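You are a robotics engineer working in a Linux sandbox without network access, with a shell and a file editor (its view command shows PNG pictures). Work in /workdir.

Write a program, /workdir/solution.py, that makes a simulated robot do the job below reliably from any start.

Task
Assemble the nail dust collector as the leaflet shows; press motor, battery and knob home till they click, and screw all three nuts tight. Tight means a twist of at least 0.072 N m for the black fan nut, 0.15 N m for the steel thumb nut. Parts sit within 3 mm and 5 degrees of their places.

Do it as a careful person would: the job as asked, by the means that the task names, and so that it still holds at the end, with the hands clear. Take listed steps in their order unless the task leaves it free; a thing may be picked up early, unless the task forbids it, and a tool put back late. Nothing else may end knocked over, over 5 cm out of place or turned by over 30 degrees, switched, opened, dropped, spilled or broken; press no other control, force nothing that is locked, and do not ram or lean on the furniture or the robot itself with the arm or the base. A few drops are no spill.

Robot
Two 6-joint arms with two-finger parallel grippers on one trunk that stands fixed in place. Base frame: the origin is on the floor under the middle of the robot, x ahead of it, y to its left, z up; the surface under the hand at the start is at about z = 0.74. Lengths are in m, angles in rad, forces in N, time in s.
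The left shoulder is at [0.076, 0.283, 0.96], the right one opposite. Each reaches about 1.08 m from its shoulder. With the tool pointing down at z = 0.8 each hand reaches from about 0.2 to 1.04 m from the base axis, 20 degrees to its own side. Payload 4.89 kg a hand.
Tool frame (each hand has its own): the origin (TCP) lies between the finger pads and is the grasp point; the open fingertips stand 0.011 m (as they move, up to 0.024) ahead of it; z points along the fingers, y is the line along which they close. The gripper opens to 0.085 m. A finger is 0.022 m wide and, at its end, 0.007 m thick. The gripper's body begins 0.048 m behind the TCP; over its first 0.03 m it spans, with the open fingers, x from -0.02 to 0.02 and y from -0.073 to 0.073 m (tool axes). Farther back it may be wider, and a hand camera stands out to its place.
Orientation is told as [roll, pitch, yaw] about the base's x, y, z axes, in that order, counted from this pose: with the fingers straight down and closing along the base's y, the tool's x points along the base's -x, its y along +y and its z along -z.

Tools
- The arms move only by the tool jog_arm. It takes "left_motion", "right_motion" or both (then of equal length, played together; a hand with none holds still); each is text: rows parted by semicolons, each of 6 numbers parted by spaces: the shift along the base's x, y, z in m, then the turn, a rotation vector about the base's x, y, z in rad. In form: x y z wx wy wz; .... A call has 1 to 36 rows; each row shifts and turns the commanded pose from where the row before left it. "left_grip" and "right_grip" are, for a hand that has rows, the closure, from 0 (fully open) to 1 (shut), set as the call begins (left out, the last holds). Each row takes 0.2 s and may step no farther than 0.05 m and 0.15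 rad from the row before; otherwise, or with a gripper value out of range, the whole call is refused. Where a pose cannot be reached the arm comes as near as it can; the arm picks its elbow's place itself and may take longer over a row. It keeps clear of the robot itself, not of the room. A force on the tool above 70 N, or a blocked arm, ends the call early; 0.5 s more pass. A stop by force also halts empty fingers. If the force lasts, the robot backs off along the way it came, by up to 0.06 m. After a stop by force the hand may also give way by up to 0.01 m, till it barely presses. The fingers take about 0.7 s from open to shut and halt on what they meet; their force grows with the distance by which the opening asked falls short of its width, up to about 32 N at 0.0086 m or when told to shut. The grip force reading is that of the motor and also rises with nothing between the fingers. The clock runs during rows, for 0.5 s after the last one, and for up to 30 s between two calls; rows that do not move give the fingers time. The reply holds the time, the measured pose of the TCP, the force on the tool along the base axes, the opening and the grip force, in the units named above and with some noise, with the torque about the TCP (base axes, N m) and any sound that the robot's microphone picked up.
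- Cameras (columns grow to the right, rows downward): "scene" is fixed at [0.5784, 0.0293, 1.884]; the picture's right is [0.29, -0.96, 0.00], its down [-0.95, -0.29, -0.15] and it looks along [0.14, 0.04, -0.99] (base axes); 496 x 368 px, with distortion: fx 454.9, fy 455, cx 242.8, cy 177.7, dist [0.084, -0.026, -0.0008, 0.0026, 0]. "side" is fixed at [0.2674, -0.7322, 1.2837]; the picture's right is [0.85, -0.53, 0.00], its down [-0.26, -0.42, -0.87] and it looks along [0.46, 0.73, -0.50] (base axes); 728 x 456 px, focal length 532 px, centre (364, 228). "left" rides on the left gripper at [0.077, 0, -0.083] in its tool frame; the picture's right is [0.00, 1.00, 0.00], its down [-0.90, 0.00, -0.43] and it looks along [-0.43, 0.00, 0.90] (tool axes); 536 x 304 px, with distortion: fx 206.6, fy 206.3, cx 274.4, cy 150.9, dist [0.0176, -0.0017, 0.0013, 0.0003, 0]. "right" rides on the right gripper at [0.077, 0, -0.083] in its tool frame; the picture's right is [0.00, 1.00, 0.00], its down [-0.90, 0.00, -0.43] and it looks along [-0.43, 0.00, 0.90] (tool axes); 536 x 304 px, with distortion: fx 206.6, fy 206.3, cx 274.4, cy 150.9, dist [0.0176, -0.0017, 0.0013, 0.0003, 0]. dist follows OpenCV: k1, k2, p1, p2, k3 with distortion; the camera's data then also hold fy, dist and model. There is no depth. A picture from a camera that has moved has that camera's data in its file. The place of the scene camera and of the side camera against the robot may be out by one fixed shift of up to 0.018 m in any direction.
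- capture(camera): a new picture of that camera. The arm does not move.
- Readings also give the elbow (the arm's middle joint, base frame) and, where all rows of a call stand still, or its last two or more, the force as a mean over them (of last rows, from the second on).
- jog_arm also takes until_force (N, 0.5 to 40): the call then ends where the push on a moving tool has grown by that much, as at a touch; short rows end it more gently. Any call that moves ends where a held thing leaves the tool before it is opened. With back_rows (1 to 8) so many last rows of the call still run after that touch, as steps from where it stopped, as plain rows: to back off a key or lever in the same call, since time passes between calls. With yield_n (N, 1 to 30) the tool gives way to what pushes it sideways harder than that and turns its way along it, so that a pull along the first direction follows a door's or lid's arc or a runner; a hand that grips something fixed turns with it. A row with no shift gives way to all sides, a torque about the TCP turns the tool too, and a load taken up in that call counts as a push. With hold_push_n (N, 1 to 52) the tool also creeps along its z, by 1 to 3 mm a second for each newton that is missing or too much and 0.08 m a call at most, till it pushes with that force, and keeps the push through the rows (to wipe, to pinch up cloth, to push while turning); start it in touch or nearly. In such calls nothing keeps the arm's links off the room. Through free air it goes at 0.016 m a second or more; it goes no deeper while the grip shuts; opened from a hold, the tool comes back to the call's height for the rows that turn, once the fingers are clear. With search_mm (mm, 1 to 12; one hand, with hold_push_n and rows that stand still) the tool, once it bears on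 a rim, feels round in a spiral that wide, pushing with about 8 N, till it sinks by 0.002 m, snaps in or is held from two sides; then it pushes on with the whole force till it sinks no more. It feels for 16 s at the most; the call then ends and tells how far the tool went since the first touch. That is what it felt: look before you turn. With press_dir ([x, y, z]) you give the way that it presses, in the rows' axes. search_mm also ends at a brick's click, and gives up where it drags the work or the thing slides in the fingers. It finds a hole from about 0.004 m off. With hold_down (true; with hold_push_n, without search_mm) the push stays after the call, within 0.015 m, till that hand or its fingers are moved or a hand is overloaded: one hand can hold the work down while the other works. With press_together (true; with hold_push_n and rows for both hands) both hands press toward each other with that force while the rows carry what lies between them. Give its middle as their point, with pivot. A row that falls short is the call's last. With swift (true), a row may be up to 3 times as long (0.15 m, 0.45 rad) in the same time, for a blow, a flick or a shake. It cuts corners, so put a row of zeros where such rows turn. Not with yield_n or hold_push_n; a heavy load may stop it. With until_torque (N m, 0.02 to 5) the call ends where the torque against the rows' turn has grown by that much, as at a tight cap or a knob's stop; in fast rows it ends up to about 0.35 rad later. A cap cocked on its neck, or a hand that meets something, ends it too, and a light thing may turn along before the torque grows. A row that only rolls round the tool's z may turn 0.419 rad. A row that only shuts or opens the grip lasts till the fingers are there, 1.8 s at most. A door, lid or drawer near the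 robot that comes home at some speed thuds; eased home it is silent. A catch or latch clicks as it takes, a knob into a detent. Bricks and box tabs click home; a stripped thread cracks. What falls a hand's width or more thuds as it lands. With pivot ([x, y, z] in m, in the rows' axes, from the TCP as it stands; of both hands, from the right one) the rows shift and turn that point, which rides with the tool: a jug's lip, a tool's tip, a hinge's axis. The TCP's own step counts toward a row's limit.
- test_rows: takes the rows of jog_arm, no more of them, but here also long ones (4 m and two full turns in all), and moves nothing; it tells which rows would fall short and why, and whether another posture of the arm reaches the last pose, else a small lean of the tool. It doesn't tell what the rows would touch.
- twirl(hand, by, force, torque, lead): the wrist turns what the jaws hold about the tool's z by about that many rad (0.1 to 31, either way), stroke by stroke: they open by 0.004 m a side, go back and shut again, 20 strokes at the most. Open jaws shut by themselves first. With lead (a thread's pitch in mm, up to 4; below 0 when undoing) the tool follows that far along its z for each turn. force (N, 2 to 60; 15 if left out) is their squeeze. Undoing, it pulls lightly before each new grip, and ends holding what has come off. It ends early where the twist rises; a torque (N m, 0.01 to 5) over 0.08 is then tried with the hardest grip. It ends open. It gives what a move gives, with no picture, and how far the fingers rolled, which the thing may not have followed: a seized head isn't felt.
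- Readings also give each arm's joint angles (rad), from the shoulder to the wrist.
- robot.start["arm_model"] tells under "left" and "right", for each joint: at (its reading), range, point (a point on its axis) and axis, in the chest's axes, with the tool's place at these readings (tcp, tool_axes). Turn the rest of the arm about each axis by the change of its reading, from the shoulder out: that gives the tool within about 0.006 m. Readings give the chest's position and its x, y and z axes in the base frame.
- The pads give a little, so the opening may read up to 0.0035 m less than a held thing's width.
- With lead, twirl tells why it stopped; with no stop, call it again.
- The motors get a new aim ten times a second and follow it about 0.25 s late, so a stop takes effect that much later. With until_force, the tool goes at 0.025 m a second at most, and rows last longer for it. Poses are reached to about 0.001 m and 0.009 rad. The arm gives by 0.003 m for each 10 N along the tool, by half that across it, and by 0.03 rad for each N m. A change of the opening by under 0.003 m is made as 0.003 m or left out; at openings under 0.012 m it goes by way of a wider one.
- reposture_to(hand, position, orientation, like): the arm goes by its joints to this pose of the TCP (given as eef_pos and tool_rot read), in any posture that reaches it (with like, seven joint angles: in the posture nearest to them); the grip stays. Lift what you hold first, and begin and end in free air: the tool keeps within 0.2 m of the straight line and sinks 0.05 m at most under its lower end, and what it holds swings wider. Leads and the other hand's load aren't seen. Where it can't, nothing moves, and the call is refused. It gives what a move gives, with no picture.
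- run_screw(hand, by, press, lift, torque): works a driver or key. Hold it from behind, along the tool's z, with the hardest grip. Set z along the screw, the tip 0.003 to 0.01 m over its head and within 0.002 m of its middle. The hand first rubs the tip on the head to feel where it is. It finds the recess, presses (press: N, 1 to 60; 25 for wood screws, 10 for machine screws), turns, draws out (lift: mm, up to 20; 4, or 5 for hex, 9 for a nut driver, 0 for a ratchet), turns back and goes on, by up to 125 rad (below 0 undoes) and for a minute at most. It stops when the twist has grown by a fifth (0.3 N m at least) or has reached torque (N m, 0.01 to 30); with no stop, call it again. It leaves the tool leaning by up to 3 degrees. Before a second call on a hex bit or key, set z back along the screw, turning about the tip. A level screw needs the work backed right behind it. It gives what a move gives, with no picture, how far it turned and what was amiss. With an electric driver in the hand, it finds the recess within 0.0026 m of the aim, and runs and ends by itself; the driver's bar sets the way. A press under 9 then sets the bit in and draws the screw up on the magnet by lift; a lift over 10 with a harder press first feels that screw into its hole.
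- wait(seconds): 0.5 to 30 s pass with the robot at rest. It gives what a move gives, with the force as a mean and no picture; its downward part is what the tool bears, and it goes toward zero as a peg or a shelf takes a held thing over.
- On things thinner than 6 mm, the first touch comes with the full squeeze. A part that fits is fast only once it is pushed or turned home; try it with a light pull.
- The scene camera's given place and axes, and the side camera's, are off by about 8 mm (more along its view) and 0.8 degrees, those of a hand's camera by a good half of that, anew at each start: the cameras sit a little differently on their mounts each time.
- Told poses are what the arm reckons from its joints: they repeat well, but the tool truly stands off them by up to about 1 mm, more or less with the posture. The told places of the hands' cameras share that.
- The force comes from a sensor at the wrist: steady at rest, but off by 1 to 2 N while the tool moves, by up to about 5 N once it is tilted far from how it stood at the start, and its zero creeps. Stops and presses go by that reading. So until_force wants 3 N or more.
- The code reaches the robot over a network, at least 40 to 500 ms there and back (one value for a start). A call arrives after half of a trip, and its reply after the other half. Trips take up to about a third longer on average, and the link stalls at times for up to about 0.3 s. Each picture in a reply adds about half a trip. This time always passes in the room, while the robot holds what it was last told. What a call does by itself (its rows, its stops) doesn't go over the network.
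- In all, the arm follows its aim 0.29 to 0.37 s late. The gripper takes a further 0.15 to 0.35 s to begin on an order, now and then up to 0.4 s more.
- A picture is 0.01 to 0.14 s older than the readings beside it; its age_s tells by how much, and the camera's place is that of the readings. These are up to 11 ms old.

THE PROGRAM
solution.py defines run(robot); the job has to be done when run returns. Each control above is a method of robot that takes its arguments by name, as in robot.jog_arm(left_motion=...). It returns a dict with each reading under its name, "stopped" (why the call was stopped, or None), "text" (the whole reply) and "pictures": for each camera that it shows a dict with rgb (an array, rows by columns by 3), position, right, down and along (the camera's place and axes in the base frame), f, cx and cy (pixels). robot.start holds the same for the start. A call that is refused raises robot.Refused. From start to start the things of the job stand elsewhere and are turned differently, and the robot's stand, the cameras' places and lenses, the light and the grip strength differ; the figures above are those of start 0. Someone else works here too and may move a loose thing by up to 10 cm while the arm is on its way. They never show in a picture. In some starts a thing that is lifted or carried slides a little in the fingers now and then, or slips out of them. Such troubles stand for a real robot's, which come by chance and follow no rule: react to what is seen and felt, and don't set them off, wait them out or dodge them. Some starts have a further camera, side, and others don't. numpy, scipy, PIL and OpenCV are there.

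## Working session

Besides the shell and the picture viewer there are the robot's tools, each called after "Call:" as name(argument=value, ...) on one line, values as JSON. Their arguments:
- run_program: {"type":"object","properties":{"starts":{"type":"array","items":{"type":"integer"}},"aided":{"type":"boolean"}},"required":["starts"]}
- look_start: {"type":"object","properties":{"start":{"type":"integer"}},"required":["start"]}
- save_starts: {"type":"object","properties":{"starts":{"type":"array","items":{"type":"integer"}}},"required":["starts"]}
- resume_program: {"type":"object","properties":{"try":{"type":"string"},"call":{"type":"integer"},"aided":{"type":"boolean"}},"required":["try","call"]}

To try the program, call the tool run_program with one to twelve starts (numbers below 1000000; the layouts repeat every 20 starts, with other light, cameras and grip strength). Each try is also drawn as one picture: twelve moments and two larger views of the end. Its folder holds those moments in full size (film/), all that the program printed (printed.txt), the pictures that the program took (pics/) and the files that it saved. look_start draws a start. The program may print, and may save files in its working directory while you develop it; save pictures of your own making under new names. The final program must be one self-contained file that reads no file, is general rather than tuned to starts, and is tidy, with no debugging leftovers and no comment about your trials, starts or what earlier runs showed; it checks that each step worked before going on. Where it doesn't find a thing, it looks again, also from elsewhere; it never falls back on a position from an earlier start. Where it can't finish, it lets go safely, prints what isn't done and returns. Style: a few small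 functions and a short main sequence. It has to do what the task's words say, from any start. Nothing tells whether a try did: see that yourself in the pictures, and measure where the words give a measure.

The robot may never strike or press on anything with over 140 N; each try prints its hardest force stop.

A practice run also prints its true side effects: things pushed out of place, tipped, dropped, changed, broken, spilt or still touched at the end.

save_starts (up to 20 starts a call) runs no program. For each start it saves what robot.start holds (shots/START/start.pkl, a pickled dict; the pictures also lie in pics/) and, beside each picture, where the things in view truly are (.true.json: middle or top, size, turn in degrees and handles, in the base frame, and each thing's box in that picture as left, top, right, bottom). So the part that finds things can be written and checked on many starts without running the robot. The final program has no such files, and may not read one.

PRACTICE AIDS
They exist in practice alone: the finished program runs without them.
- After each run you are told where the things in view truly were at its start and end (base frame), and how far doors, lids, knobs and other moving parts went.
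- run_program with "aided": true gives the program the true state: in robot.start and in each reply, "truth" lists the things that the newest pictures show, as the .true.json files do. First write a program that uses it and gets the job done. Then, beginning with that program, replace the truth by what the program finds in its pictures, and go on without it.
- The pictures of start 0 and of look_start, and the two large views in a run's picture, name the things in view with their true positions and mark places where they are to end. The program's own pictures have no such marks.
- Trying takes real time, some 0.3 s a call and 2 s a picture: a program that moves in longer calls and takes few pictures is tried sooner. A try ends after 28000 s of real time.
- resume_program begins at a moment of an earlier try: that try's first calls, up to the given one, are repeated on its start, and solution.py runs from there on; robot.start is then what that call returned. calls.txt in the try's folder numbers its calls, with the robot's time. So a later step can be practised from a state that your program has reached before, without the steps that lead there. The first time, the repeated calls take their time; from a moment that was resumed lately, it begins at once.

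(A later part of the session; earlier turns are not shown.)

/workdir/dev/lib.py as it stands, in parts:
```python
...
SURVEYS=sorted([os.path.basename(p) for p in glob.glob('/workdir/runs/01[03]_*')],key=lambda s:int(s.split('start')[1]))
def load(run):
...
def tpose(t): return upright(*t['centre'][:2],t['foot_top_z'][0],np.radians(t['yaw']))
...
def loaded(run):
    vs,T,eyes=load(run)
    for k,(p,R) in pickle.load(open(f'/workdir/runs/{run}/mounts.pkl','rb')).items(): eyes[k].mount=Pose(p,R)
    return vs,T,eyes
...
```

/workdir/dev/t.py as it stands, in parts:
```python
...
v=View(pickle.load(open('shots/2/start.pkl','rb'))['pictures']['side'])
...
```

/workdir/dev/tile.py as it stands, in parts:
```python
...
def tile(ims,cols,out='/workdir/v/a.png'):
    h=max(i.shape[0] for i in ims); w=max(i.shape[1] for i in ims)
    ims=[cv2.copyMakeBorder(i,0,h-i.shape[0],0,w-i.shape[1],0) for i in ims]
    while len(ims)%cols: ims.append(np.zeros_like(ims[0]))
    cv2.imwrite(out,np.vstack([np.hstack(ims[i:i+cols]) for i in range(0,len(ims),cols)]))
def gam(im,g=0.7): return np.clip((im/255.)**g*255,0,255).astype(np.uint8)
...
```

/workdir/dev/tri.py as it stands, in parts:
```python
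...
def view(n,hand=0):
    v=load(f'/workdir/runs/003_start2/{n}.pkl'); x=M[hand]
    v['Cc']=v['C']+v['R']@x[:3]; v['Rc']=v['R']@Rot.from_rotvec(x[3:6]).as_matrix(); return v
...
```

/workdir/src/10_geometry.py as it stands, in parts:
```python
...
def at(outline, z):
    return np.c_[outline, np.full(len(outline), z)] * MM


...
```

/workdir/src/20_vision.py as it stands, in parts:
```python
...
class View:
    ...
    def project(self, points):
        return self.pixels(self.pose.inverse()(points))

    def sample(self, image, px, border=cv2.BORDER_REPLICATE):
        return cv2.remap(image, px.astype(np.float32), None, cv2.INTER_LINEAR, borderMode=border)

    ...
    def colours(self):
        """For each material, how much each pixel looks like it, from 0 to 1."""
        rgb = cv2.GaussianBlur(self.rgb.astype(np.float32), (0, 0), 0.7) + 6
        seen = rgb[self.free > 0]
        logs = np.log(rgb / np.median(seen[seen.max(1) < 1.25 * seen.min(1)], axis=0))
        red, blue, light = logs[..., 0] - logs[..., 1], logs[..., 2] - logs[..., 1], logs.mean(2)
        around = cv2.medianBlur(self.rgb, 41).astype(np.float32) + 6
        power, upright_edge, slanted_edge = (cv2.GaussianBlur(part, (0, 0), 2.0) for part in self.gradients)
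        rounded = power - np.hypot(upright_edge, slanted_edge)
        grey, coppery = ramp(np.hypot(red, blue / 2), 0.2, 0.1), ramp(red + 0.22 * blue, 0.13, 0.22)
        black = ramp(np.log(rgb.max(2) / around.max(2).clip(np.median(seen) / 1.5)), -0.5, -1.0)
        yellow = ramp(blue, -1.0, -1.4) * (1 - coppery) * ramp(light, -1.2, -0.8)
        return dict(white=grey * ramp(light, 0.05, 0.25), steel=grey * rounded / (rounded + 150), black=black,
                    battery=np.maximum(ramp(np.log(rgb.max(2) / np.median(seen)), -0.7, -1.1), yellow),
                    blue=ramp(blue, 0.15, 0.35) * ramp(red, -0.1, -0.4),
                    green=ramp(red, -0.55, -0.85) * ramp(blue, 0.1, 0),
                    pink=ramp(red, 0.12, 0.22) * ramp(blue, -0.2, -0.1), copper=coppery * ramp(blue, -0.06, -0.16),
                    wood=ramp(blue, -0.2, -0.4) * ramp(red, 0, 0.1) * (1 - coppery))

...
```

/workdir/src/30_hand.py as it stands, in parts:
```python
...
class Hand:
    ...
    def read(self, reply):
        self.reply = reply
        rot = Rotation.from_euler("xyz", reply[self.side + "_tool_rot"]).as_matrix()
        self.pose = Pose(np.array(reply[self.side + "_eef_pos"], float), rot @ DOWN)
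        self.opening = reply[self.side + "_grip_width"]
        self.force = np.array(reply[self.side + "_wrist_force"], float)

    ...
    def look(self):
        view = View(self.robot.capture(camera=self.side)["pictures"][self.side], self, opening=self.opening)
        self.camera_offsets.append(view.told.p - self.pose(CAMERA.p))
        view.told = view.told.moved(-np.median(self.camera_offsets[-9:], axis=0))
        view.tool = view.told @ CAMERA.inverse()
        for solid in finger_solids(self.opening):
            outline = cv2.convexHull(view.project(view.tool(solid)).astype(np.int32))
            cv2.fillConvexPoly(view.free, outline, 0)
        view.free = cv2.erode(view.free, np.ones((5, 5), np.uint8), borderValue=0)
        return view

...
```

```bash
cd /workdir; cat mk dev/lib.py dev/exp_common.py dev/exp3.py /tmp/b.py dev/tile.py; cat src/0*
```

```text
#!/bin/bash
cd /workdir; cat src/[0-3]*.py dev/exp_common.py "$@" > solution.py; python3 -m py_compile solution.py
import glob,pickle,sys
for _f in sorted(glob.glob('/workdir/src/[0-2]*.py')): exec(compile(open(_f).read(),_f,'exec'))
from tile import *
class E:
    def __init__(s,x=np.zeros(6)): s.mount=Pose(x[:3].copy(),turn(x[3:6]))
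def draw(v,shape,pose,s=4,half=None,col=(0,0,255)):
    idx=shape.visible(pose.inverse()(v.pose.p)); px=v.project(pose(shape.points[idx]))
    allp=v.project(pose(shape.corners)); c=(allp.min(0)+allp.max(0))/2
    if half is None: half=int((allp.max(0)-allp.min(0)).max()/2+8)
    x0,y0=(c-half).astype(int); 
    Mx=np.float32([[s,0,-x0*s],[0,s,-y0*s]]); im=cv2.warpAffine(gam(v.rgb[:,:,::-1]),Mx,(int(2*half*s),)*2,flags=cv2.INTER_CUBIC)
    for p in px: cv2.circle(im,tuple((((p-[x0,y0])*s)*16).astype(int).tolist()),12,col,-1,cv2.LINE_AA,4)
    return im
def drawn(v,shape,pose,size=330):
    allp=v.project(pose(shape.corners)); half=min(200,int((allp.max(0)-allp.min(0)).max()/2+8))
    return cv2.resize(draw(v,shape,pose,size/2/half,half),(size,size))
for _f in sorted(glob.glob('/workdir/src/3*.py')): exec(compile(open(_f).read(),_f,'exec'))
np.set_printoptions(suppress=True,precision=1,linewidth=170)
def fmt(p): return '%s y%.1f t%.1f'%(p.p*1e3,np.degrees(p.yaw),np.degrees(p.tilt))
def LV(run,n,eye=None):
    d=pickle.load(open(f'/workdir/runs/{run}/view{n:03d}.pkl','rb')); p,R=d['told']
    if eye is None: eye=E(); eye.mount=Pose(*d['mount'])
    v=View(dict(rgb=d['rgb'],position=p,right=R[:,0],down=R[:,1],along=R[:,2],f=d['f'][0],fy=d['f'][1],cx=d['centre'][0],cy=d['centre'][1],dist=d['dist']),eye,opening=d['opening'])
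    v.tool=v.told@CAMERA.inverse(); v.side=d['side']; v.n=n
    for solid in finger_solids(v.opening): cv2.fillConvexPoly(v.free,cv2.convexHull(v.project(v.tool(solid)).astype(np.int32)),0)
    v.free=cv2.erode(v.free,np.ones((5,5),np.uint8),borderValue=0)
    return v
def ortho(v,pose,z,w,h,s):
    Xg,Yg=np.meshgrid((np.arange(w)-w/2)*s,(h/2-np.arange(h))*s)
    return v.sample(v.rgb[:,:,::-1].copy(),v.project(pose(np.stack([Xg,Yg,0*Xg+z],-1).reshape(-1,3))).reshape(h,w,2))
import os
NAMES={'fan motor':'motor','fan impeller':'impeller','black fan nut':'fan_nut','pleated filter':'filter','copper grille':'grille','steel thumb nut':'thumb_nut','battery pack':'battery','wrist pad':'pad','speed knob':'knob','dust collector housing':'housing','dust collector leaflet':'leaflet','left dust collector parts board':'board','right dust collector parts board':'board'}
SURVEYS=sorted([os.path.basename(p) for p in glob.glob('/workdir/runs/01[03]_*')],key=lambda s:int(s.split('start')[1]))
def load(run):
    eyes={'left':E(),'right':E()}; vs=[]; T={}
    for f in sorted(glob.glob(f'/workdir/runs/{run}/view*.pkl')):
        d=pickle.load(open(f,'rb')); v=LV(run,int(f[-7:-4]),eyes[d['side']]); v.tag=d.get('tag'); vs.append(v)
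        for t in d.get('truth') or []:
            if t['name'] in NAMES:
                l=T.setdefault(NAMES[t['name']],[])
                if not any(np.linalg.norm(np.array(u['centre'])-t['centre'])<.005 for u in l): l.append(t)
    return vs,T,eyes
def tpose(t): return upright(*t['centre'][:2],t['foot_top_z'][0],np.radians(t['yaw']))
def calib(vs,T,eyes):
    for side,e in eyes.items():
        fit([v for v in vs if v.side==side and v.tag=='cal'],HOUSING,tpose(T['housing'][0]),[.01,.01,.0005,.002,.002,.1],reaches=(14,12,10,8,6,4,3,2,2,2),eye=e)
def loaded(run):
    vs,T,eyes=load(run)
    for k,(p,R) in pickle.load(open(f'/workdir/runs/{run}/mounts.pkl','rb')).items(): eyes[k].mount=Pose(p,R)
    return vs,T,eyes
def lpose(t): return upright(*t['centre'][:2],.74,np.radians(t['yaw']))@upright(0,-.0965,0)


import pickle, os, time
LOG=[]; LAST=[None]
class Spy:
    def __init__(s,r): s.r=r
    def __getattr__(s,k): return getattr(s.r,k)
    def capture(s,**kw): LAST[0]=s.r.capture(**kw); return LAST[0]
_look=Hand.look
def look(self):
    v=_look(self); n=len(LOG); LOG.append(0)
    pickle.dump(dict(rgb=v.rgb,told=(v.told.p,v.told.R),f=v.f,centre=v.centre,dist=v.dist,opening=v.opening,side=self.side,mount=(self.mount.p,self.mount.R),time=self.reply['time_s']),open('view%03d.pkl'%n,'wb')); v.n=n
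    return v
Hand.look=look
np.set_printoptions(suppress=True,precision=1,linewidth=170)
def fmt(p): return '%s y%.1f t%.1f'%(p.p*1e3,np.degrees(p.yaw),np.degrees(p.tilt))
def show(h,tag):
    r=h.reply; extra=[l for l in r['text'].split('\n') if not any(k in l for k in ('time_s','_eef_pos','_tool_rot','_wrist_','_grip_width','_finger_force','joint','_elbow','chest','mean force'))]
    print(' ',tag,r['time_s'],h.pose.p*1e3,'F',h.force,'T',np.round(np.array(r[h.side+'_wrist_torque'])*100),'w %.1f'%(h.opening*1e3),'|',' / '.join(extra)[:330],flush=True)
NAMES={'fan motor':'motor','fan impeller':'impeller','black fan nut':'fan_nut','pleated filter':'filter','copper grille':'grille','steel thumb nut':'thumb_nut','battery pack':'battery','wrist pad':'pad','speed knob':'knob','dust collector housing':'housing'}
def truth(r):
    T={}
    for t in r['truth']:
        if t['name'] in NAMES: T.setdefault(NAMES[t['name']],[]).append(upright(*t['centre'][:2],t['foot_top_z'][0],np.radians(t['yaw'])))
    return T
FLAT=np.array([.01,.01,.001,1e-3,1e-3,.2]); HELD=np.array([.002,.002,.002,.03,.03,.03])
def calibrate(h,H):
    c=H([0,0,.06]); views=[]
    h.go(Pose(np.array([c[0]-.1,c[1]+.1*h.sign,1.0]),DOWN))
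    for off,d,yaw,pitch in (((0,.08),.22,0,.1),((0,-.08),.22,0,.1),((0,0),.2,-1.4,0),((0,0),.2,0,-.45),((0,0),.2,1.4,.3),((.02,0),.17,0,.44)):
        views.append(h.look_at(c+[off[0],off[1]*h.sign,0],d,yaw,pitch))
    H=fit(views,HOUSING,H,[.01,.01,.0005,.002,.002,.1],reaches=(14,12,10,8,6,4,3,2,2,2),eye=h)
    print(h.side,'housing',fmt(H),'match %.2f'%edge_match(views,HOUSING,H),'mount',h.mount.p*1e3,turn_of(h.mount.R)*1e3)
    return H
def park(h): h.go(Pose(np.r_[h.pose.p[:2],max(h.pose.p[2],.95)],h.aim.R),Pose(np.array([.45,.4*h.sign,1.02]),DOWN),opening=OPEN)
def pick(h,name,P,axis,grip_z,width,extra=.016,yaws=None):
    S=SHAPES[name]; top=S.corners[:,2].max(); c=P([0,0,top/2])
    h.go(Pose(np.r_[h.pose.p[:2],max(h.pose.p[2],.92)],h.aim.R),Pose(c+[0,0,.16],DOWN),opening=OPEN)
    d=.15 if name not in('filter','grille') else .19
    views=[h.look_at(c,d+.01,0,-.35),h.look_at(c,d,0,.3)]
    P=min(truth(LAST[0])[name],key=lambda q:np.linalg.norm(q.p-P.p))
    if edge_match(views,S,fit(views,S,P,FLAT))<.3 or np.linalg.norm(P.p[:2]-c[:2])>.02: c=P([0,0,top/2]); h.go(h.aim.moved(Z*.05)); views=[h.look_at(c,d+.01,0,-.35),h.look_at(c,d,0,.3)]
    P=fit(views,S,P,FLAT); print(name,'seen',fmt(P),'match %.2f'%edge_match(views,S,P))
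    yaw=wrap(P.yaw+axis[0],axis[1]) if axis else 0
    g=Pose(P([0,0,grip_z+tip_reach(width)]),facing(yaw))
    h.go(g.moved(Z*.05),opening=width+extra); h.go(g.moved(Z*.004),step=.01); h.go(g,step=.002); show(h,'down')
    h.set_opening(0); show(h,'shut')
    inh=h.pose.inverse()@P; v=h.look(); Q=fit([v],S,P,HELD); print('  held0',v.n,fmt(Pose(np.zeros(3),DOWN)@v.tool.inverse()@Q),'expected',fmt(Pose(np.zeros(3),DOWN)@inh),'%.2f'%edge_match([v],S,Q))
    h.go(h.aim.moved(Z*.02),Pose(np.r_[h.aim.p[:2],.93],h.aim.R),step=.02); show(h,'lift')
    return inh
def hover(h,name,inh,H,local,period,clear,HS=HOUSING,yaw0=0.):
    S=SHAPES[name]
    def goal(H,inh):
        T=H@local
        cand=[(T@upright(0,0,0,k*period))@inh.inverse() for k in range(round(2*np.pi/period))] if period else [Pose(T.p,turn(Z*yaw0)@(Pose(0,facing(0)).R@inh.R))@inh.inverse()]
        return min(cand,key=lambda g:abs(heading(g.R)-yaw0))
    g=goal(H,inh)
    h.go(Pose(np.r_[g.p[:2],.93],g.R),g.moved(Z*clear),step=.03)
    v=h.look(); Q=fit([v],S,v.tool@inh,HELD); H2=fit([v],HS,H,[.003,.003,1e-4,1e-4,1e-4,.02],reaches=(4,3,2,2))
    print('  held1',v.n,fmt(Pose(np.zeros(3),DOWN)@v.tool.inverse()@Q),'%.2f'%edge_match([v],S,Q),'housing',fmt(H2),'%.2f'%edge_match([v],HS,H2))
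    return goal(H,inh)
def descend(h,g,start,force=5,beyond=.003):
    h.go(g.moved(Z*(start+.005)),step=.01); h.go(g.moved(Z*start),step=.002)
    h.go(g.moved(-Z*beyond),step=.0015,until_force=force,rest=0); show(h,'descend (rel %s)'%((h.pose.p-g.p)*1e3))
def press(h,g,f,n=10,**kw):
    h.jog([STILL]*n,hold_push_n=f,**kw); show(h,'press %s %s (rel %s)'%(f,kw,(h.pose.p-g.p)*1e3))
def release(h,w):
    h.set_opening(w); show(h,'open'); h.go(h.aim.moved(Z*.03),Pose(np.r_[h.aim.p[:2],.92],h.aim.R),step=.015)
def check(h,name,T):
    S=SHAPES[name]; c=T([0,0,.02]); h.go(h.aim,opening=OPEN)
    views=[h.look_at(c,.19,0,.1),h.look_at(c,.19,0,.44)]
    Q=fit(views,S,T,[.005,.005,.01,.05,.05,.1]); print(name,'check',views[0].n,fmt(T.inverse()@Q),'%.2f'%edge_match(views,S,Q))

def twirl(h,**kw):
    h.read(h.robot.twirl(hand=h.side,**kw)); h.aim=h.pose; show(h,'twirl %s'%kw)

_read=Hand.read
def read(self,r):
    _read(self,r)
    if r.get('heard'): print('   HEARD',r['time_s'],repr(r['heard']),flush=True)
    elif 'heard' in r['text']: print('   HEARDTEXT',r['time_s'],list(r.keys()))
Hand.read=read

def tagged(v,tag):
    f='view%03d.pkl'%v.n; d=pickle.load(open(f,'rb')); d['tag']=tag; d['truth']=LAST[0].get('truth'); pickle.dump(d,open(f,'wb'))
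def run(robot):
    robot=Spy(robot)
    L,R=Hand(robot,'left'),Hand(robot,'right'); T=truth(robot.start)
    for h in (L,R): h.go(Pose(np.array([.45,.42*h.sign,1.06]),DOWN))
    for h in (L,R):
        for x,y in ((.42,.36),(.6,.4),(.8,.36),(.8,.12),(.6,.08),(.42,.12)):
            h.go(Pose(np.array([x,y*h.sign,1.05]),facing(0,.15))); tagged(h.look(),'high')
            for k,l in truth(LAST[0]).items():
                if len(l)>=len(T.get(k,[])): T[k]=l
        H=T['housing'][0]; c=H([0,0,.06])
        for off,d,yaw,pitch in (((0,.08),.22,0,.1),((0,-.08),.22,0,.1),((0,0),.2,-1.4,0),((0,0),.2,0,-.45),((0,0),.2,1.4,.3),((.02,0),.17,0,.44)):
            tagged(h.look_at(c+[off[0],off[1]*h.sign,0],d,yaw,pitch),'cal')
        h.go(h.aim.moved(Z*.05))
        for k in SHAPES:
            for i,P in enumerate(T[k]):
                if (P.p[1]-H.p[1])*h.sign>0:
                    for yaw,pitch in ((.9,-.25),(-.9,-.25),(0,.25)):
                        tagged(h.look_at(np.r_[P.p[:2],.76],.23,yaw,pitch),k+str(i))
        h.go(Pose(np.array([.45,.42*h.sign,1.06]),DOWN),opening=0); h.set_opening(0); print(h.side,h.reply[h.side+'_finger_force'],h.reply['time_s'])
from lib import *
import time
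cv2.setNumThreads(1)
from collections import defaultdict
res=defaultdict(list); tm=defaultdict(float)
for run in SURVEYS[int(sys.argv[1])::2]:
    vs,T,eyes=loaded(run); high=[v for v in vs if v.tag=='high']; H=tpose(T['housing'][0])
    taken=[Thing(KINDS['housing'],H),Thing(KINDS['leaflet'],lpose(T['leaflet'][0]))]
    area=H.p[:2]+[[-.36,-.65],[.25,.65]]
    for name,k in KINDS.items():
        if name in('leaflet','housing','board'): continue
        t0=time.time(); f=recognise(high,k,area,taken,3 if k.shape.radius>.03 else 5); tm[name]+=time.time()-t0
        ds=np.array([[np.linalg.norm(th.middle-t['centre']) for t in T[name]] for th in f])
        bad=max([th.score for th,d in zip(f,ds) if d.min()>.03],default=0)
        for i,t in enumerate(T[name]):
            g=[(th,d[i]) for th,d in zip(f,ds) if d[i]<.03]
            if g: th,d=max(g,key=lambda x:x[0].score); res[name].append('%s: %.2f/%.2f s%.2f d%.0f t%.0f/%d'%(run[-2:],th.score,bad,th.share,d*1e3,np.degrees(th.pose.tilt),t['tilt']))
            else: res[name].append(run[-2:]+' MISSING')
            taken.append(Thing(k,tpose(t)))
for k,l in res.items(): print(k,'%.1fs'%(tm[k]/10),' | '.join(l))
import sys,cv2,numpy as np
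def tile(ims,cols,out='/workdir/v/a.png'):
    h=max(i.shape[0] for i in ims); w=max(i.shape[1] for i in ims)
    ims=[cv2.copyMakeBorder(i,0,h-i.shape[0],0,w-i.shape[1],0) for i in ims]
    while len(ims)%cols: ims.append(np.zeros_like(ims[0]))
    cv2.imwrite(out,np.vstack([np.hstack(ims[i:i+cols]) for i in range(0,len(ims),cols)]))
def gam(im,g=0.7): return np.clip((im/255.)**g*255,0,255).astype(np.uint8)
def crop(im,x,y,w,h,s): return cv2.resize(im[y:y+h,x:x+w],None,fx=s,fy=s,interpolation=cv2.INTER_CUBIC)cat: 'src/0*': No such file or directory
```

```bash
cd /workdir; cat py; cat > /tmp/wb.py <<'E'
from lib import *
cv2.setNumThreads(1)
ims=[]
for run in SURVEYS:
    vs,T,eyes=loaded(run); H=tpose(T['housing'][0]); out=[]
    for side in ('left','right'):
        cal=[v for v in vs if v.tag=='cal' and v.side==side]
        pts=H(at(np.array([[x,y] for x in (30,40,100,105) for y in (-70,-30,0,30,70)]),70))
        col=np.median(np.vstack([v.sample(v.rgb,v.project(pts)[None])[0] for v in cal]),0)+6.
        high=[v for v in vs if v.tag=='high' and v.side==side]
        px=np.vstack([v.rgb[v.free>0] for v in high])+6.
        med=np.median(px,0)
        br=px[px.sum(1)>np.percentile(px.sum(1),60)]; b=np.median(br,0)
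        out.append('%s deck %s r%.2f b%.2f | med %s r%.2f b%.2f | bright r%.2f b%.2f'%(side[0],col.astype(int),np.log(col[0]/col[1]),np.log(col[2]/col[1]),med.astype(int),np.log(med[0]/med[1]),np.log(med[2]/med[1]),np.log(b[0]/b[1]),np.log(b[2]/b[1])))
    print(run[-2:],'  ||  '.join(out))
    ims.append(cv2.resize(high[1].rgb[:,:,::-1],None,fx=.7,fy=.7))
tile(ims,4)
E
cp /tmp/wb.py dev/t.py; ./py dev/t.py
```

```text
#!/bin/bash
PYTHONPATH=$PYTHONPATH:/workdir/dev:/workdir exec python3 "$@"
20 l deck [251 254 242] r-0.01 b-0.05 | med [155 166 148] r-0.07 b-0.11 | bright r0.01 b-0.06  ||  r deck [209 204 196] r0.03 b-0.04 | med [150 145 135] r0.03 b-0.07 | bright r0.03 b-0.04
21 l deck [242 211 179] r0.14 b-0.16 | med [139 131 103] r0.06 b-0.24 | bright r0.16 b-0.16  ||  r deck [183 188 177] r-0.03 b-0.06 | med [139 142 128] r-0.02 b-0.10 | bright r-0.02 b-0.06
22 l deck [210 214 203] r-0.02 b-0.06 | med [130 136 122] r-0.05 b-0.11 | bright r-0.01 b-0.05  ||  r deck [179 176 163] r0.02 b-0.07 | med [132 128 117] r0.03 b-0.09 | bright r0.02 b-0.08
23 l deck [237 231 213] r0.03 b-0.08 | med [135 139 120] r-0.03 b-0.15 | bright r0.05 b-0.09  ||  r deck [184 181 166] r0.02 b-0.09 | med [135 132 117] r0.02 b-0.12 | bright r0.02 b-0.08
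24 l deck [198 198 189] r-0.00 b-0.05 | med [122 128 117] r-0.05 b-0.09 | bright r0.01 b-0.05  ||  r deck [171 167 157] r0.02 b-0.06 | med [130 124 114] r0.05 b-0.08 | bright r0.02 b-0.06
25 l deck [226 233 225] r-0.03 b-0.03 | med [136 147 135] r-0.08 b-0.09 | bright r-0.02 b-0.03  ||  r deck [198 200 195] r-0.01 b-0.02 | med [143 142 135] r0.01 b-0.05 | bright r0.01 b-0.02
26 l deck [203 200 199] r0.01 b-0.01 | med [118 123 116] r-0.04 b-0.06 | bright r0.02 b-0.01  ||  r deck [180 178 172] r0.01 b-0.03 | med [128 123 115] r0.04 b-0.07 | bright r0.02 b-0.03
27 l deck [222 214 207] r0.04 b-0.03 | med [144 146 134] r-0.01 b-0.09 | bright r0.07 b-0.04  ||  r deck [206 209 212] r-0.01 b0.01 | med [143 145 140] r-0.01 b-0.04 | bright r0.00 b-0.01
28 l deck [248 245 249] r0.01 b0.02 | med [138 146 143] r-0.06 b-0.02 | bright r0.03 b0.01  ||  r deck [189 190 183] r-0.01 b-0.04 | med [138 139 128] r-0.01 b-0.08 | bright r0.01 b-0.05
29 l deck [214 207 199] r0.03 b-0.04 | med [129 131 118] r-0.02 b-0.10 | bright r0.06 b-0.05  ||  r deck [187 184 174] r0.01 b-0.06 | med [134 133 119] r0.01 b-0.11 | bright r0.03 b-0.05
30 l deck [233 223 210] r0.05 b-0.06 | med [132 133 119] r-0.01 b-0.11 | bright r0.06 b-0.05  ||  r deck [202 194 186] r0.04 b-0.04 | med [152 145 134] r0.05 b-0.08 | bright r0.04 b-0.05
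31 l deck [219 224 219] r-0.02 b-0.02 | med [133 144 135] r-0.08 b-0.06 | bright r-0.03 b-0.04  ||  r deck [196 202 194] r-0.03 b-0.04 | med [139 141 132] r-0.01 b-0.07 | bright r-0.02 b-0.04
32 l deck [226 224 214] r0.01 b-0.05 | med [136 141 126] r-0.04 b-0.11 | bright r0.04 b-0.05  ||  r deck [179 178 167] r0.01 b-0.06 | med [136 132 122] r0.03 b-0.08 | bright r0.01 b-0.05
33 l deck [216 207 193] r0.04 b-0.07 | med [128 128 113] r0.00 b-0.12 | bright r0.06 b-0.08  ||  r deck [175 177 170] r-0.01 b-0.04 | med [123 126 114] r-0.02 b-0.10 | bright r0.01 b-0.05
34 l deck [252 255 249] r-0.01 b-0.02 | med [148 158 146] r-0.07 b-0.08 | bright r0.01 b-0.03  ||  r deck [205 206 201] r-0.01 b-0.03 | med [153 151 146] r0.01 b-0.03 | bright r0.01 b-0.03
35 l deck [261 261 260] r0.00 b-0.00 | med [181 193 175] r-0.06 b-0.10 | bright r-0.00 b-0.06  ||  r deck [213 223 212] r-0.05 b-0.05 | med [156 161 147] r-0.03 b-0.09 | bright r-0.04 b-0.05
36 l deck [194 184 163] r0.05 b-0.12 | med [111 113  94] r-0.02 b-0.18 | bright r0.09 b-0.13  ||  r deck [189 179 160] r0.05 b-0.11 | med [134 128 108] r0.05 b-0.17 | bright r0.05 b-0.11
37 l deck [169 168 155] r0.01 b-0.08 | med [103 111  95] r-0.07 b-0.16 | bright r0.00 b-0.07  ||  r deck [176 158 135] r0.10 b-0.16 | med [164 150 124] r0.09 b-0.19 | bright r0.10 b-0.14
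38 l deck [232 235 227] r-0.01 b-0.03 | med [139 149 136] r-0.07 b-0.09 | bright r-0.01 b-0.03  ||  r deck [202 210 211] r-0.04 b0.00 | med [135 141 136] r-0.04 b-0.04 | bright r-0.04 b0.00
39 l deck [214 205 192] r0.04 b-0.07 | med [122 125 110] r-0.02 b-0.13 | bright r0.05 b-0.07  ||  r deck [181 176 164] r0.03 b-0.07 | med [132 127 114] r0.04 b-0.11 | bright r0.03 b-0.07
```

View /workdir/v/a.png

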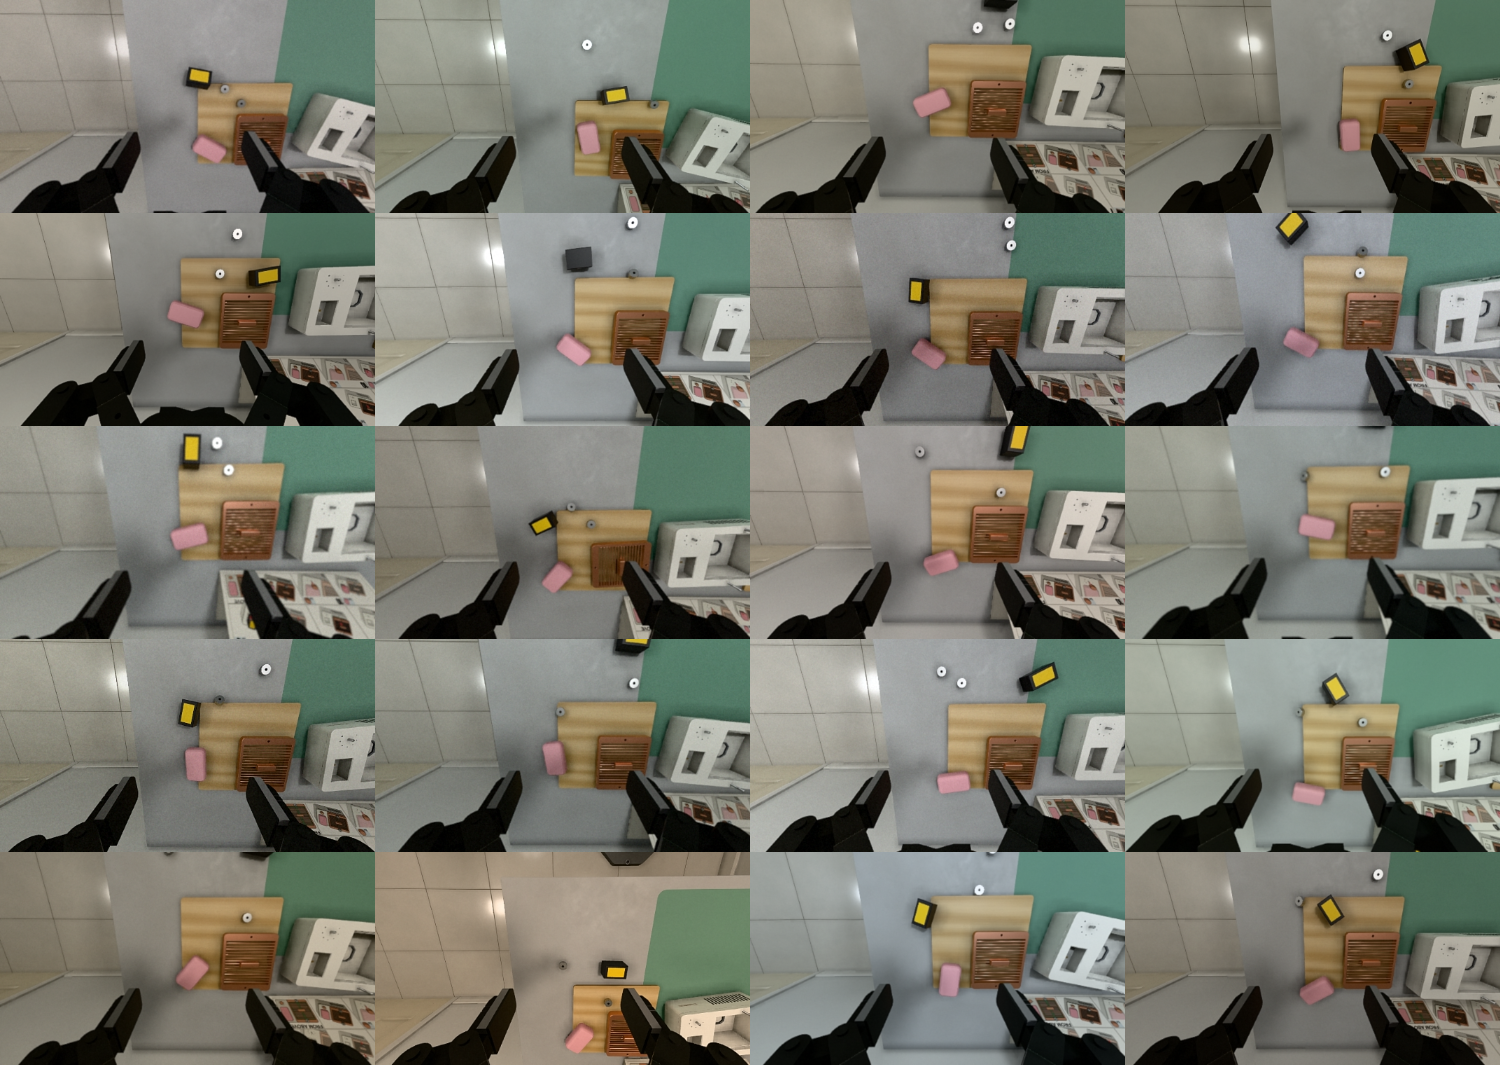

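```bash
cd /workdir; cat dev/exp2.py; echo ------; cat dev/exp5.py; echo -----; cat dev/exp4.py; ls runs | head -80
```

```text
def roll(h,by,step=.4,**kw):
    n=math.ceil(abs(by)/step); ax=h.aim.R[:,2]
    return h.jog([np.r_[0,0,0,ax*by/n]]*n,**kw)
def manual(h,w,lim=2.5,tq=.05):
    p0=h.pose.p.copy(); tot=0
    for k in range(12):
        y0=heading(h.pose.R)
        ok=roll(h,y0+lim,until_torque=tq); tot+=y0-heading(h.pose.R); show(h,'stroke %d tot %.1f'%(k,tot))
        if not ok: return
        h.jog([STILL]*2,w+.008); roll(h,-(lim-heading(h.aim.R)))
        h.go(Pose(p0-Z*(.0008*tot/2/np.pi+.0005),facing(lim)),rest=0); h.jog([STILL]*3,0); show(h,'  regrip')
def curve(h,w,n,step):
    h.set_opening(w+.008); roll(h,-(1.5-heading(h.aim.R))); h.set_opening(0); out=[]
    for k in range(n):
        h.jog([np.r_[0,0,0,h.aim.R[:,2]*step],STILL,STILL]); out.append((round(heading(h.pose.R),2),h.reply[h.side+'_wrist_torque'][2],round(h.force[2],1)))
    print('curve',out)
def run(robot):
    robot=Spy(robot)
    L,R=Hand(robot,'left'),Hand(robot,'right'); T=truth(robot.start); x=round(T['housing'][0].p[0]*1000)
    if x==606:
        park(R); H=calibrate(L,T['housing'][0])
        inh=pick(L,'motor',T['motor'][0],(0,np.pi/2),.008,.038)
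        loc=upright(-.042,0,.007); g=hover(L,'motor',inh,H,loc,np.pi/2,.07)
        descend(L,g,.012); press(L,g,15); press(L,g,30); L.go(L.aim.moved(Z*.008),step=.001,until_force=3); release(L,.046)
        inh=pick(L,'impeller',T['impeller'][0],None,.014,.025)
        loc=upright(-.042,0,.0165); g=hover(L,'impeller',inh,H,loc,0,.07)
        descend(L,g,.038); release(L,.034)
        inh=pick(L,'fan_nut',T['fan_nut'][0],None,.003,.02)
        loc=upright(-.042,0,.0425); g=hover(L,'fan_nut',inh,H,loc,0,.05,yaw0=2.4)
        descend(L,g,.014,beyond=.008); press(L,g,4); manual(L,.02); curve(L,.02,36,.08)
    elif x==629:
        park(L); HR=calibrate(R,T['housing'][0])
        inh=pick(R,'grille',T['grille'][0],(0,np.pi),.022,.0145)
        loc=upright(-.042,0,.070); g=hover(R,'grille',inh,HR,loc,np.pi,.045,yaw0=1.5)
        descend(R,g,.033); release(R,.026)
        for s,P in zip((-1,1),T['thumb_nut']):
            inh=pick(R,'thumb_nut',P,None,.003,.024)
            loc=upright(-.042,s*.073,.090); g=hover(R,'thumb_nut',inh,HR,loc,0,.04,yaw0=2.4)
            descend(R,g,.014,beyond=.003); press(R,g,4); manual(R,.024)
            if s>0: twirl(R,by=6,lead=0.8,torque=0.2); print(R.reply['text'][-300:])
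            curve(R,.024,30 if s<0 else 14,.08 if s<0 else .02); release(R,.036)
    else:
        park(L); HR=calibrate(R,T['housing'][0])
        P=T['battery'][0]
        inh=pick(R,'battery',P,(np.pi/2,np.pi),.033,.038)
        loc=upright(.0724,.0236,.040); g=hover(R,'battery',inh,HR,loc,np.pi,.05)
        print('battery rel yaw',np.degrees((HR.inverse()@g@inh).yaw))
        descend(R,g,.033,force=8,beyond=.002)
        for f in (5,10,15,20,30): press(R,g,f)
        release(R,.046); check(R,'battery',HR@loc)
        park(R); H=calibrate(L,HR)
        inh=pick(L,'motor',T['motor'][0],(0,np.pi/2),.008,.038)
        loc=upright(-.042+.0015,0.001,.007); g=hover(L,'motor',inh,H,loc,np.pi/2,.07)
        descend(L,g,.012); press(L,g,6); press(L,g,15,search_mm=4); press(L,g,30); release(L,.046)
        inh=pick(L,'impeller',T['impeller'][0],None,.014,.025)
        loc=upright(-.042+(.001 if x==600 else .002),0,.0165); g=hover(L,'impeller',inh,H,loc,0,.07)
        descend(L,g,.038); press(L,g,5,search_mm=4); release(L,.034)
        inh=pick(L,'knob',T['knob'][0],None,.005,.026)
        loc=upright(.0721,-.0549+(.001 if x==600 else .002),.070); g=hover(L,'knob',inh,H,loc,0,.04)
        descend(L,g,.014); press(L,g,12,search_mm=4); press(L,g,25); release(L,.034); check(L,'knob',H@loc)
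------

def roll(h,by,step=.4,**kw):
    n=math.ceil(abs(by)/step); ax=h.aim.R[:,2]
    return h.jog([np.r_[0,0,0,ax*by/n]]*n,**kw)
def tz(h): return h.reply[h.side+'_wrist_torque'][2]
def zero(h,n=8):
    o=[]
    for i in range(n): h.jog([STILL]); o.append(tz(h))
    return np.mean(o),np.std(o)
def manual(h,w,lim=2.7,tq=.08):
    p0=h.pose.p.copy(); tot=0
    for k in range(12):
        y0=heading(h.pose.R)
        ok=roll(h,y0+lim,until_torque=tq); tot+=y0-heading(h.pose.R); show(h,'stroke %d tot %.1f'%(k,tot))
        if not ok: return
        h.jog([STILL]*2,w+.008); roll(h,-(lim-heading(h.aim.R)))
        h.go(Pose(p0-Z*(.0008*tot/2/np.pi+.0005),facing(lim)),rest=0); h.jog([STILL]*3,0)
def curve(h,w,n,step,rest=1):
    h.set_opening(w+.008); roll(h,-(1.5-heading(h.aim.R))); z=zero(h); h.set_opening(0); out=[]
    for k in range(n):
        h.jog([np.r_[0,0,0,h.aim.R[:,2]*step]]+[STILL]*rest); out.append(round(100*tz(h)))
    print('curve',step,'zero %.3f %.3f'%z,'ff',h.reply[h.side+'_finger_force'],out)
    out=[]
    for k in range(8): h.jog([STILL]); out.append(round(100*tz(h)))
    print('  hold',out)
def run(robot):
    R=Hand(robot,'right')
    manual(R,.024)
    curve(R,.024,30,.04)
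    curve(R,.024,20,.1,0)
    twirl(R,by=3,force=60,torque=0.3); print(R.reply['text'][-200:])
    twirl(R,by=3,force=60,torque=0.16); print(R.reply['text'][-200:])
    curve(R,.024,24,-.04)
    release(R,.036)
-----

def curve(h,w,n,step):
    h.set_opening(w+.008); roll(h,-(1.5-heading(h.aim.R))); t0=h.reply[h.side+'_wrist_torque'][2]; h.set_opening(0); out=[]
    for k in range(n):
        h.jog([np.r_[0,0,0,h.aim.R[:,2]*step],STILL]); out.append(round(100*h.reply[h.side+'_wrist_torque'][2]))
    print('curve zero',t0,'ff',h.reply[h.side+'_finger_force'],out)
def run(robot):
    robot=Spy(robot)
    L,R=Hand(robot,'left'),Hand(robot,'right'); T=truth(robot.start)
    park(L); HR=calibrate(R,T['housing'][0])
    inh=pick(R,'grille',T['grille'][0],(0,np.pi),.022,.0145); print('ff',R.reply['right_finger_force'])
    loc=upright(-.042,0,.070); g=hover(R,'grille',inh,HR,loc,np.pi,.045,yaw0=1.5)
    descend(R,g,.033); release(R,.026)
    P=min(T['thumb_nut'],key=lambda P:abs(P.p[2]-.748))
    inh=pick(R,'thumb_nut',P,None,.002,.024); print('ff',R.reply['right_finger_force'])
    loc=upright(-.042,-.073,.090); g=hover(R,'thumb_nut',inh,HR,loc,0,.04,yaw0=2.4)
    descend(R,g,.014,beyond=.003)
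    if R.pose.p[2]-g.p[2]>.006: press(R,g,5,search_mm=3)
    press(R,g,4); print(R.reply['text']); manual(R,.024,tq=.08)
    curve(R,.024,20,.06)
    twirl(R,by=3,force=60,torque=0.3); print(R.reply['text'][-200:])
    curve(R,.024,12,.04)
    release(R,.036)
002_start2
003_start2
004_start2
005_start2
006_start2
007_start2
008_start10
008_start2
009_start10
009_start11
009_start16
009_start2
010_start20
010_start21
010_start22
010_start23
010_start24
010_start25
010_start26
010_start27
010_start28
010_start29
011_start10
011_start23
011_start26
011_start27
012_start10
013_start30
013_start31
013_start32
013_start33
013_start34
013_start35
013_start36
013_start37
013_start38
013_start39
```

```bash
cd /workdir; python3 - <<'E'
import re
p='src/20_vision.py'; s=open(p).read()
s=s.replace("""        logs = np.log(rgb / np.median(seen[seen.max(1) < 1.25 * seen.min(1)], axis=0))
""","""        neutral = (abs(np.log(seen[:, ::2] / seen[:, 1:2]) - [0.05, -0.06]) < 0.2).all(1)
        logs = np.log(rgb / np.median(seen[neutral] if neutral.any() else seen, axis=0))
""")
open(p,'w').write(s)
p='src/30_hand.py'; s=open(p).read()
s=s.replace("        view.free = cv2.erode(","        view.free[-len(view.free) // 9:] = 0\n        view.free = cv2.erode(")
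open(p,'w').write(s)
p='dev/lib.py'; s=open(p).read()
s=s.replace("    v.free=cv2.erode(","    v.free[-len(v.free)//9:]=0\n    v.free=cv2.erode(")
open(p,'w').write(s)
E
cat > dev/t.py <<'E'
from lib import *
ims=[]
for run,tags in (('013_start35',['fan_nut0','knob0']),('010_start23',['knob0','pad0']),('010_start25',['battery0','fan_nut0']),('013_start31',['thumb_nut0','thumb_nut1'])):
    vs,T,eyes=loaded(run)
    for tag in tags:
        for v in vs:
            if v.tag==tag:
                t=min(T[tag[:-1]],key=lambda t:np.linalg.norm(v.project(np.array([t['centre']]))[0]-v.centre))
                c=v.project(np.array([t['centre']]))[0].astype(int); h=24 if tag[:3] not in('pad','bat') else 60
                ims.append(cv2.resize(gam(v.rgb[max(0,c[1]-h):c[1]+h,c[0]-h:c[0]+h,::-1]),(240,240),interpolation=cv2.INTER_CUBIC))
        print(run,tag,t)
tile(ims,6)
E
./py dev/t.py
```

```text
013_start35 fan_nut0 {'name': 'black fan nut', 'centre': [0.648, 0.434, 0.75], 'size': [0.02, 0.02, 0.014], 'yaw': 88.0, 'tilt': 90, 'foot_top_z': [0.74, 0.76]}
013_start35 knob0 {'name': 'speed knob', 'centre': [0.818, 0.273, 0.748], 'size': [0.026, 0.026, 0.016], 'yaw': 123.0, 'tilt': 0, 'foot_top_z': [0.74, 0.756]}
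010_start23 knob0 {'name': 'speed knob', 'centre': [0.601, 0.517, 0.754], 'size': [0.026, 0.026, 0.016], 'yaw': 39.0, 'tilt': 36, 'foot_top_z': [0.737, 0.771]}
010_start23 pad0 {'name': 'wrist pad', 'centre': [0.742, -0.306, 0.762], 'size': [0.056, 0.096, 0.029], 'yaw': 96.0, 'tilt': 0, 'foot_top_z': [0.748, 0.777]}
010_start25 battery0 {'name': 'battery pack', 'centre': [0.499, -0.374, 0.759], 'size': [0.038, 0.06, 0.044], 'yaw': 6.0, 'tilt': 90, 'foot_top_z': [0.74, 0.778]}
010_start25 fan_nut0 {'name': 'black fan nut', 'centre': [0.593, 0.211, 0.755], 'size': [0.02, 0.02, 0.014], 'yaw': -99.0, 'tilt': 0, 'foot_top_z': [0.748, 0.762]}
013_start31 thumb_nut0 {'name': 'steel thumb nut', 'centre': [0.501, -0.233, 0.754], 'size': [0.024, 0.024, 0.013], 'yaw': -1.0, 'tilt': 0, 'foot_top_z': [0.748, 0.761]}
013_start31 thumb_nut1 {'name': 'steel thumb nut', 'centre': [0.509, -0.432, 0.753], 'size': [0.024, 0.024, 0.013], 'yaw': -89.0, 'tilt': 42, 'foot_top_z': [0.74, 0.765]}
```

View /workdir/v/a.png

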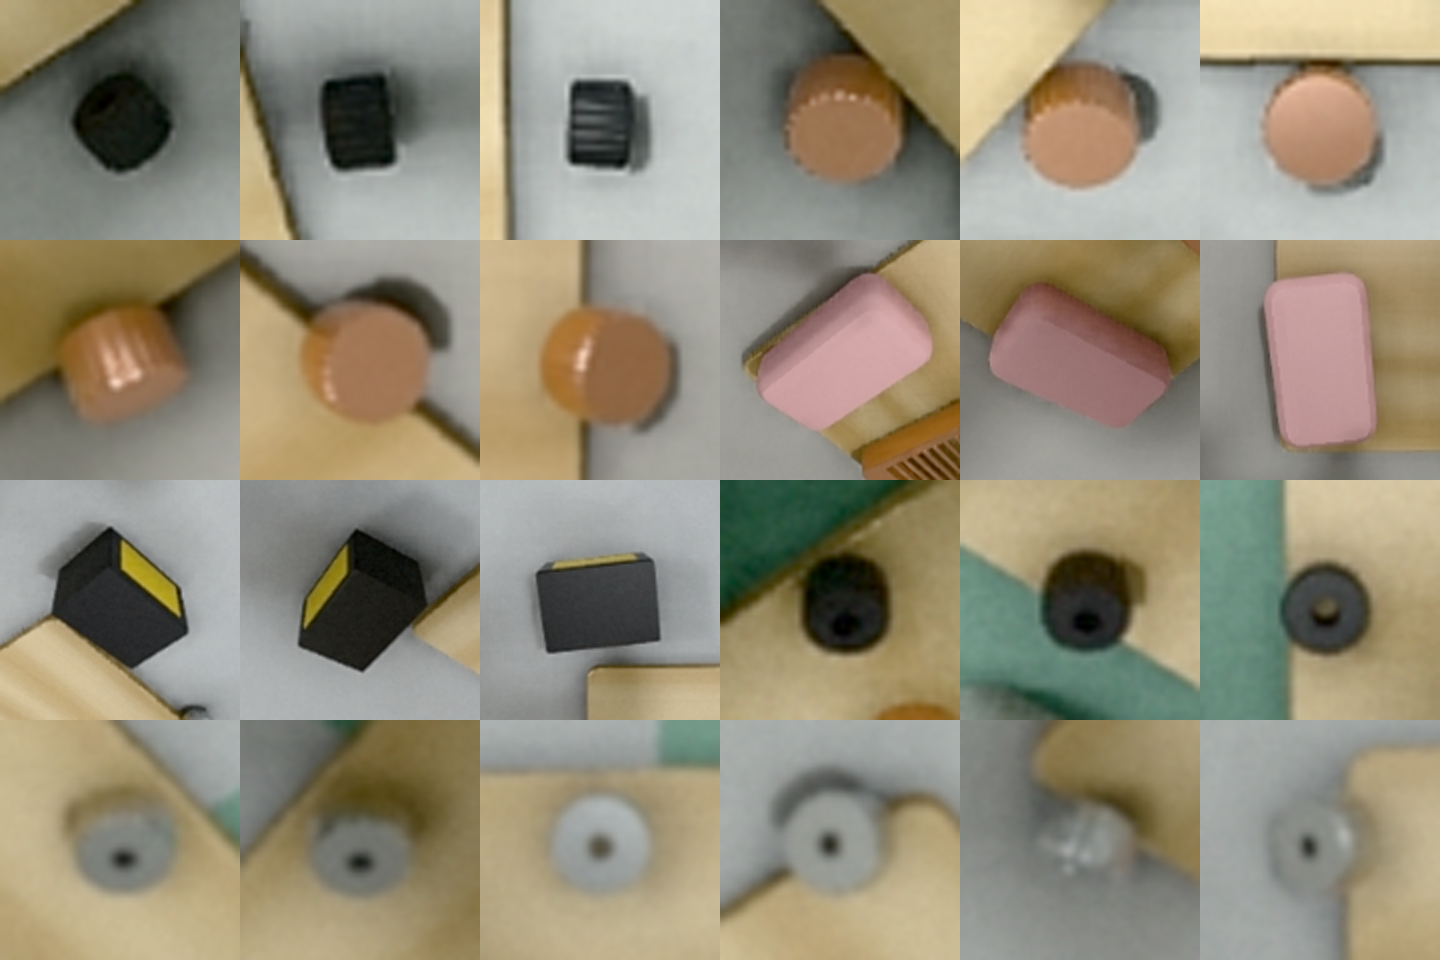

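```bash
cd /workdir; grep -h "twirl" runs/*/printed.txt | cut -c1-520 | head -40; grep -n "pad" dev/exp1.py | head; python3 - <<'E'
import pickle
d=pickle.load(open('/workdir/shots/0/start.pkl','rb'))
import json
print(d['arm_model']['right'])
print(d['text'][-900:])
E
```

```text
  twirl {'by': 31, 'lead': 0.8, 'torque': 0.1} 202.0 [630.8  25.  811.9] F [-0.3  0.5 -0.1] T [-9. -5.  1.] w 29.6 | fingers rolled: 18.675 / strokes: 7
  twirl {'by': 31, 'lead': 0.8, 'torque': 0.1} 262.7 [630.4  24.9 810.2] F [0.6 0.5 0.3] T [-11.   7.   1.] w 29.6 | fingers rolled: 15.882 / strokes: 6
  twirl {'by': 31, 'lead': 0.8, 'torque': 0.2} 481.8 [703.7  21.8 857.8] F [ 0.5 -0.2  0.5] T [5. 7. 0.] w 35.7 | fingers rolled: 17.977 / strokes: 7
  twirl {'by': 31, 'lead': 0.8, 'torque': 0.2} 542.4 [703.6  21.5 856.4] F [ 0.3 -0.6  0.4] T [11.  5.  0.] w 35.7 | fingers rolled: 15.708 / strokes: 6
  twirl {'by': 31, 'lead': 0.8, 'torque': 0.2} 647.4 [557.   27.9 858.1] F [ 0.8 -0.4  0.4] T [ 6. 12.  0.] w 35.7 | fingers rolled: 17.802 / strokes: 7
  twirl {'by': 31, 'lead': 0.8, 'torque': 0.1} 197.4 [607.9  13.3 811.7] F [-0.5 -0.2  0. ] T [4. 2. 5.] w 19.5 | heard: pop / fingers rolled: 13.352 / strokes: 6 / stopped: it has come off its thread and is still held
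  twirl {'by': 31, 'lead': 0.8, 'torque': 0.1} 262.8 [607.7  13.8 809.5] F [-0.3 -0.4  0.1] T [ 4. -6. -1.] w 29.7 | heard: snap / fingers rolled: 17.977 / strokes: 7
  twirl {'by': 31, 'lead': 0.8, 'torque': 0.2} 491.3 [680.3  11.1 859.4] F [ 0.  -0.4 -0.1] T [ 5. -2.  1.] w 35.3 | fingers rolled: 17.977 / strokes: 7
  twirl {'by': 31, 'lead': 0.8, 'torque': 0.2} 554.9 [680.3  11.1 857.6] F [ 0.1 -0.7  0. ] T [ 9. -1.  1.] w 35.3 | fingers rolled: 15.708 / strokes: 6
  twirl {'by': 31, 'lead': 0.8, 'torque': 0.2} 669.8 [533.5  16.4 860.5] F [-0.4 -0.6  0. ] T [ 9. -8.  1.] w 35.6 | fingers rolled: 17.802 / strokes: 7
  twirl {'by': 6, 'lead': 0.8, 'torque': 0.2} 306.7 [703.6  20.9 860.7] F [0.4 0.2 0.6] T [-1.  6.  0.] w 36.0 | fingers rolled: 6.004 / strokes: 3
  twirl {'by': 3, 'force': 60, 'torque': 0.3} 297.8 [557.4  25.9 854.5] F [0.4 0.1 0.1] T [-1.  4.  0.] w 36.0 | fingers rolled: 3.002 / strokes: 3
  twirl {'by': 3, 'force': 60, 'torque': 0.16} 310.7 [557.4  25.9 854.5] F [0.4 0.2 0. ] T [-1.  5.  0.] w 35.7 | fingers rolled: 0.0 / strokes: 2 / stopped: the twist at the wrist rose to the torque asked for
34:    inh=pick(R,'pad',T['pad'][0],(np.pi/2,np.pi),.010,.056)
35:    loc=upright(.0724,.0236,.065); g=hover(R,'pad',inh,HR,loc,np.pi,.05)
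36:    descend(R,g,.010); press(R,g,8); release(R,.066); check(R,'pad',HR@loc)
{'at': [0.281, 0.15621, 0.0, 1.71322, 1.86925, 1.57027, 0.28117], 'range': [[-2.96706, 2.96706], [-1.65806, 1.95477], [0.0, 0.0], [0.03491, 2.86234], [-1.15192, 4.76475], [-2.96706, 2.96706], [-3.05433, 3.05433]], 'point': [[0.06, -0.42, 0.0], [0.0217, -0.2874, 0.0], [0.0217, -0.2874, 0.0], [0.1216, -0.3949, 0.4198], [0.4816, -0.291, 0.3045], [0.4463, -0.169, 0.3045], [0.5424, -0.1412, 0.2045]], 'axis': [[0.0, 0.0, 1.0], [-0.2773, 0.9608, 0.0], [0.0, 0.0, 0.0], [-0.2773, 0.9608, 0.0], [0.2773, -0.9608, 0.0], [-0.9608, -0.2773, 0.0001], [-0.0003, 0.0004, -1.0]], 'slides': [False, False, False, False, False, False, False], 'tcp': [0.5424, -0.1412, 0.0624], 'tool_axes': [[-1.0, 0.0002, 0.0003], [0.0002, 1.0, 0.0004], [-0.0003, 0.0004, -1.0]]}
time_s: 0.0
left_eef_pos: [0.5308, 0.3404, 1.0623]
left_tool_rot: [0.0, 0.0, 0.0]
left_wrist_force: [0.0, 0.0, 0.0]
left_wrist_torque: [0.0, 0.0, 0.0]
left_grip_width: 0.0853
left_finger_force: 0.1
left_joint angles: [-0.117, -0.059, 0.0, 1.836, 1.777, 1.571, -0.117]
left_elbow: [0.0359, 0.4099, 1.3839]
right_eef_pos: [0.5425, -0.1412, 1.0224]
right_tool_rot: [0.0, 0.0, 0.0]
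right_wrist_force: [0.0, 0.0, 0.0]
right_wrist_torque: [0.0, 0.0, 0.0]
right_grip_width: 0.0853
right_finger_force: 0.0
right_joint angles: [0.281, 0.157, 0.0, 1.714, 1.869, 1.571, 0.281]
right_elbow: [0.122, -0.395, 1.38]
chest position: [-0.0001, 0.0002, 0.9599]
chest axes: [[1.0, 0.0, 0.0], [0.0, 1.0, 0.0], [0.0, 0.0, 1.0]]
```

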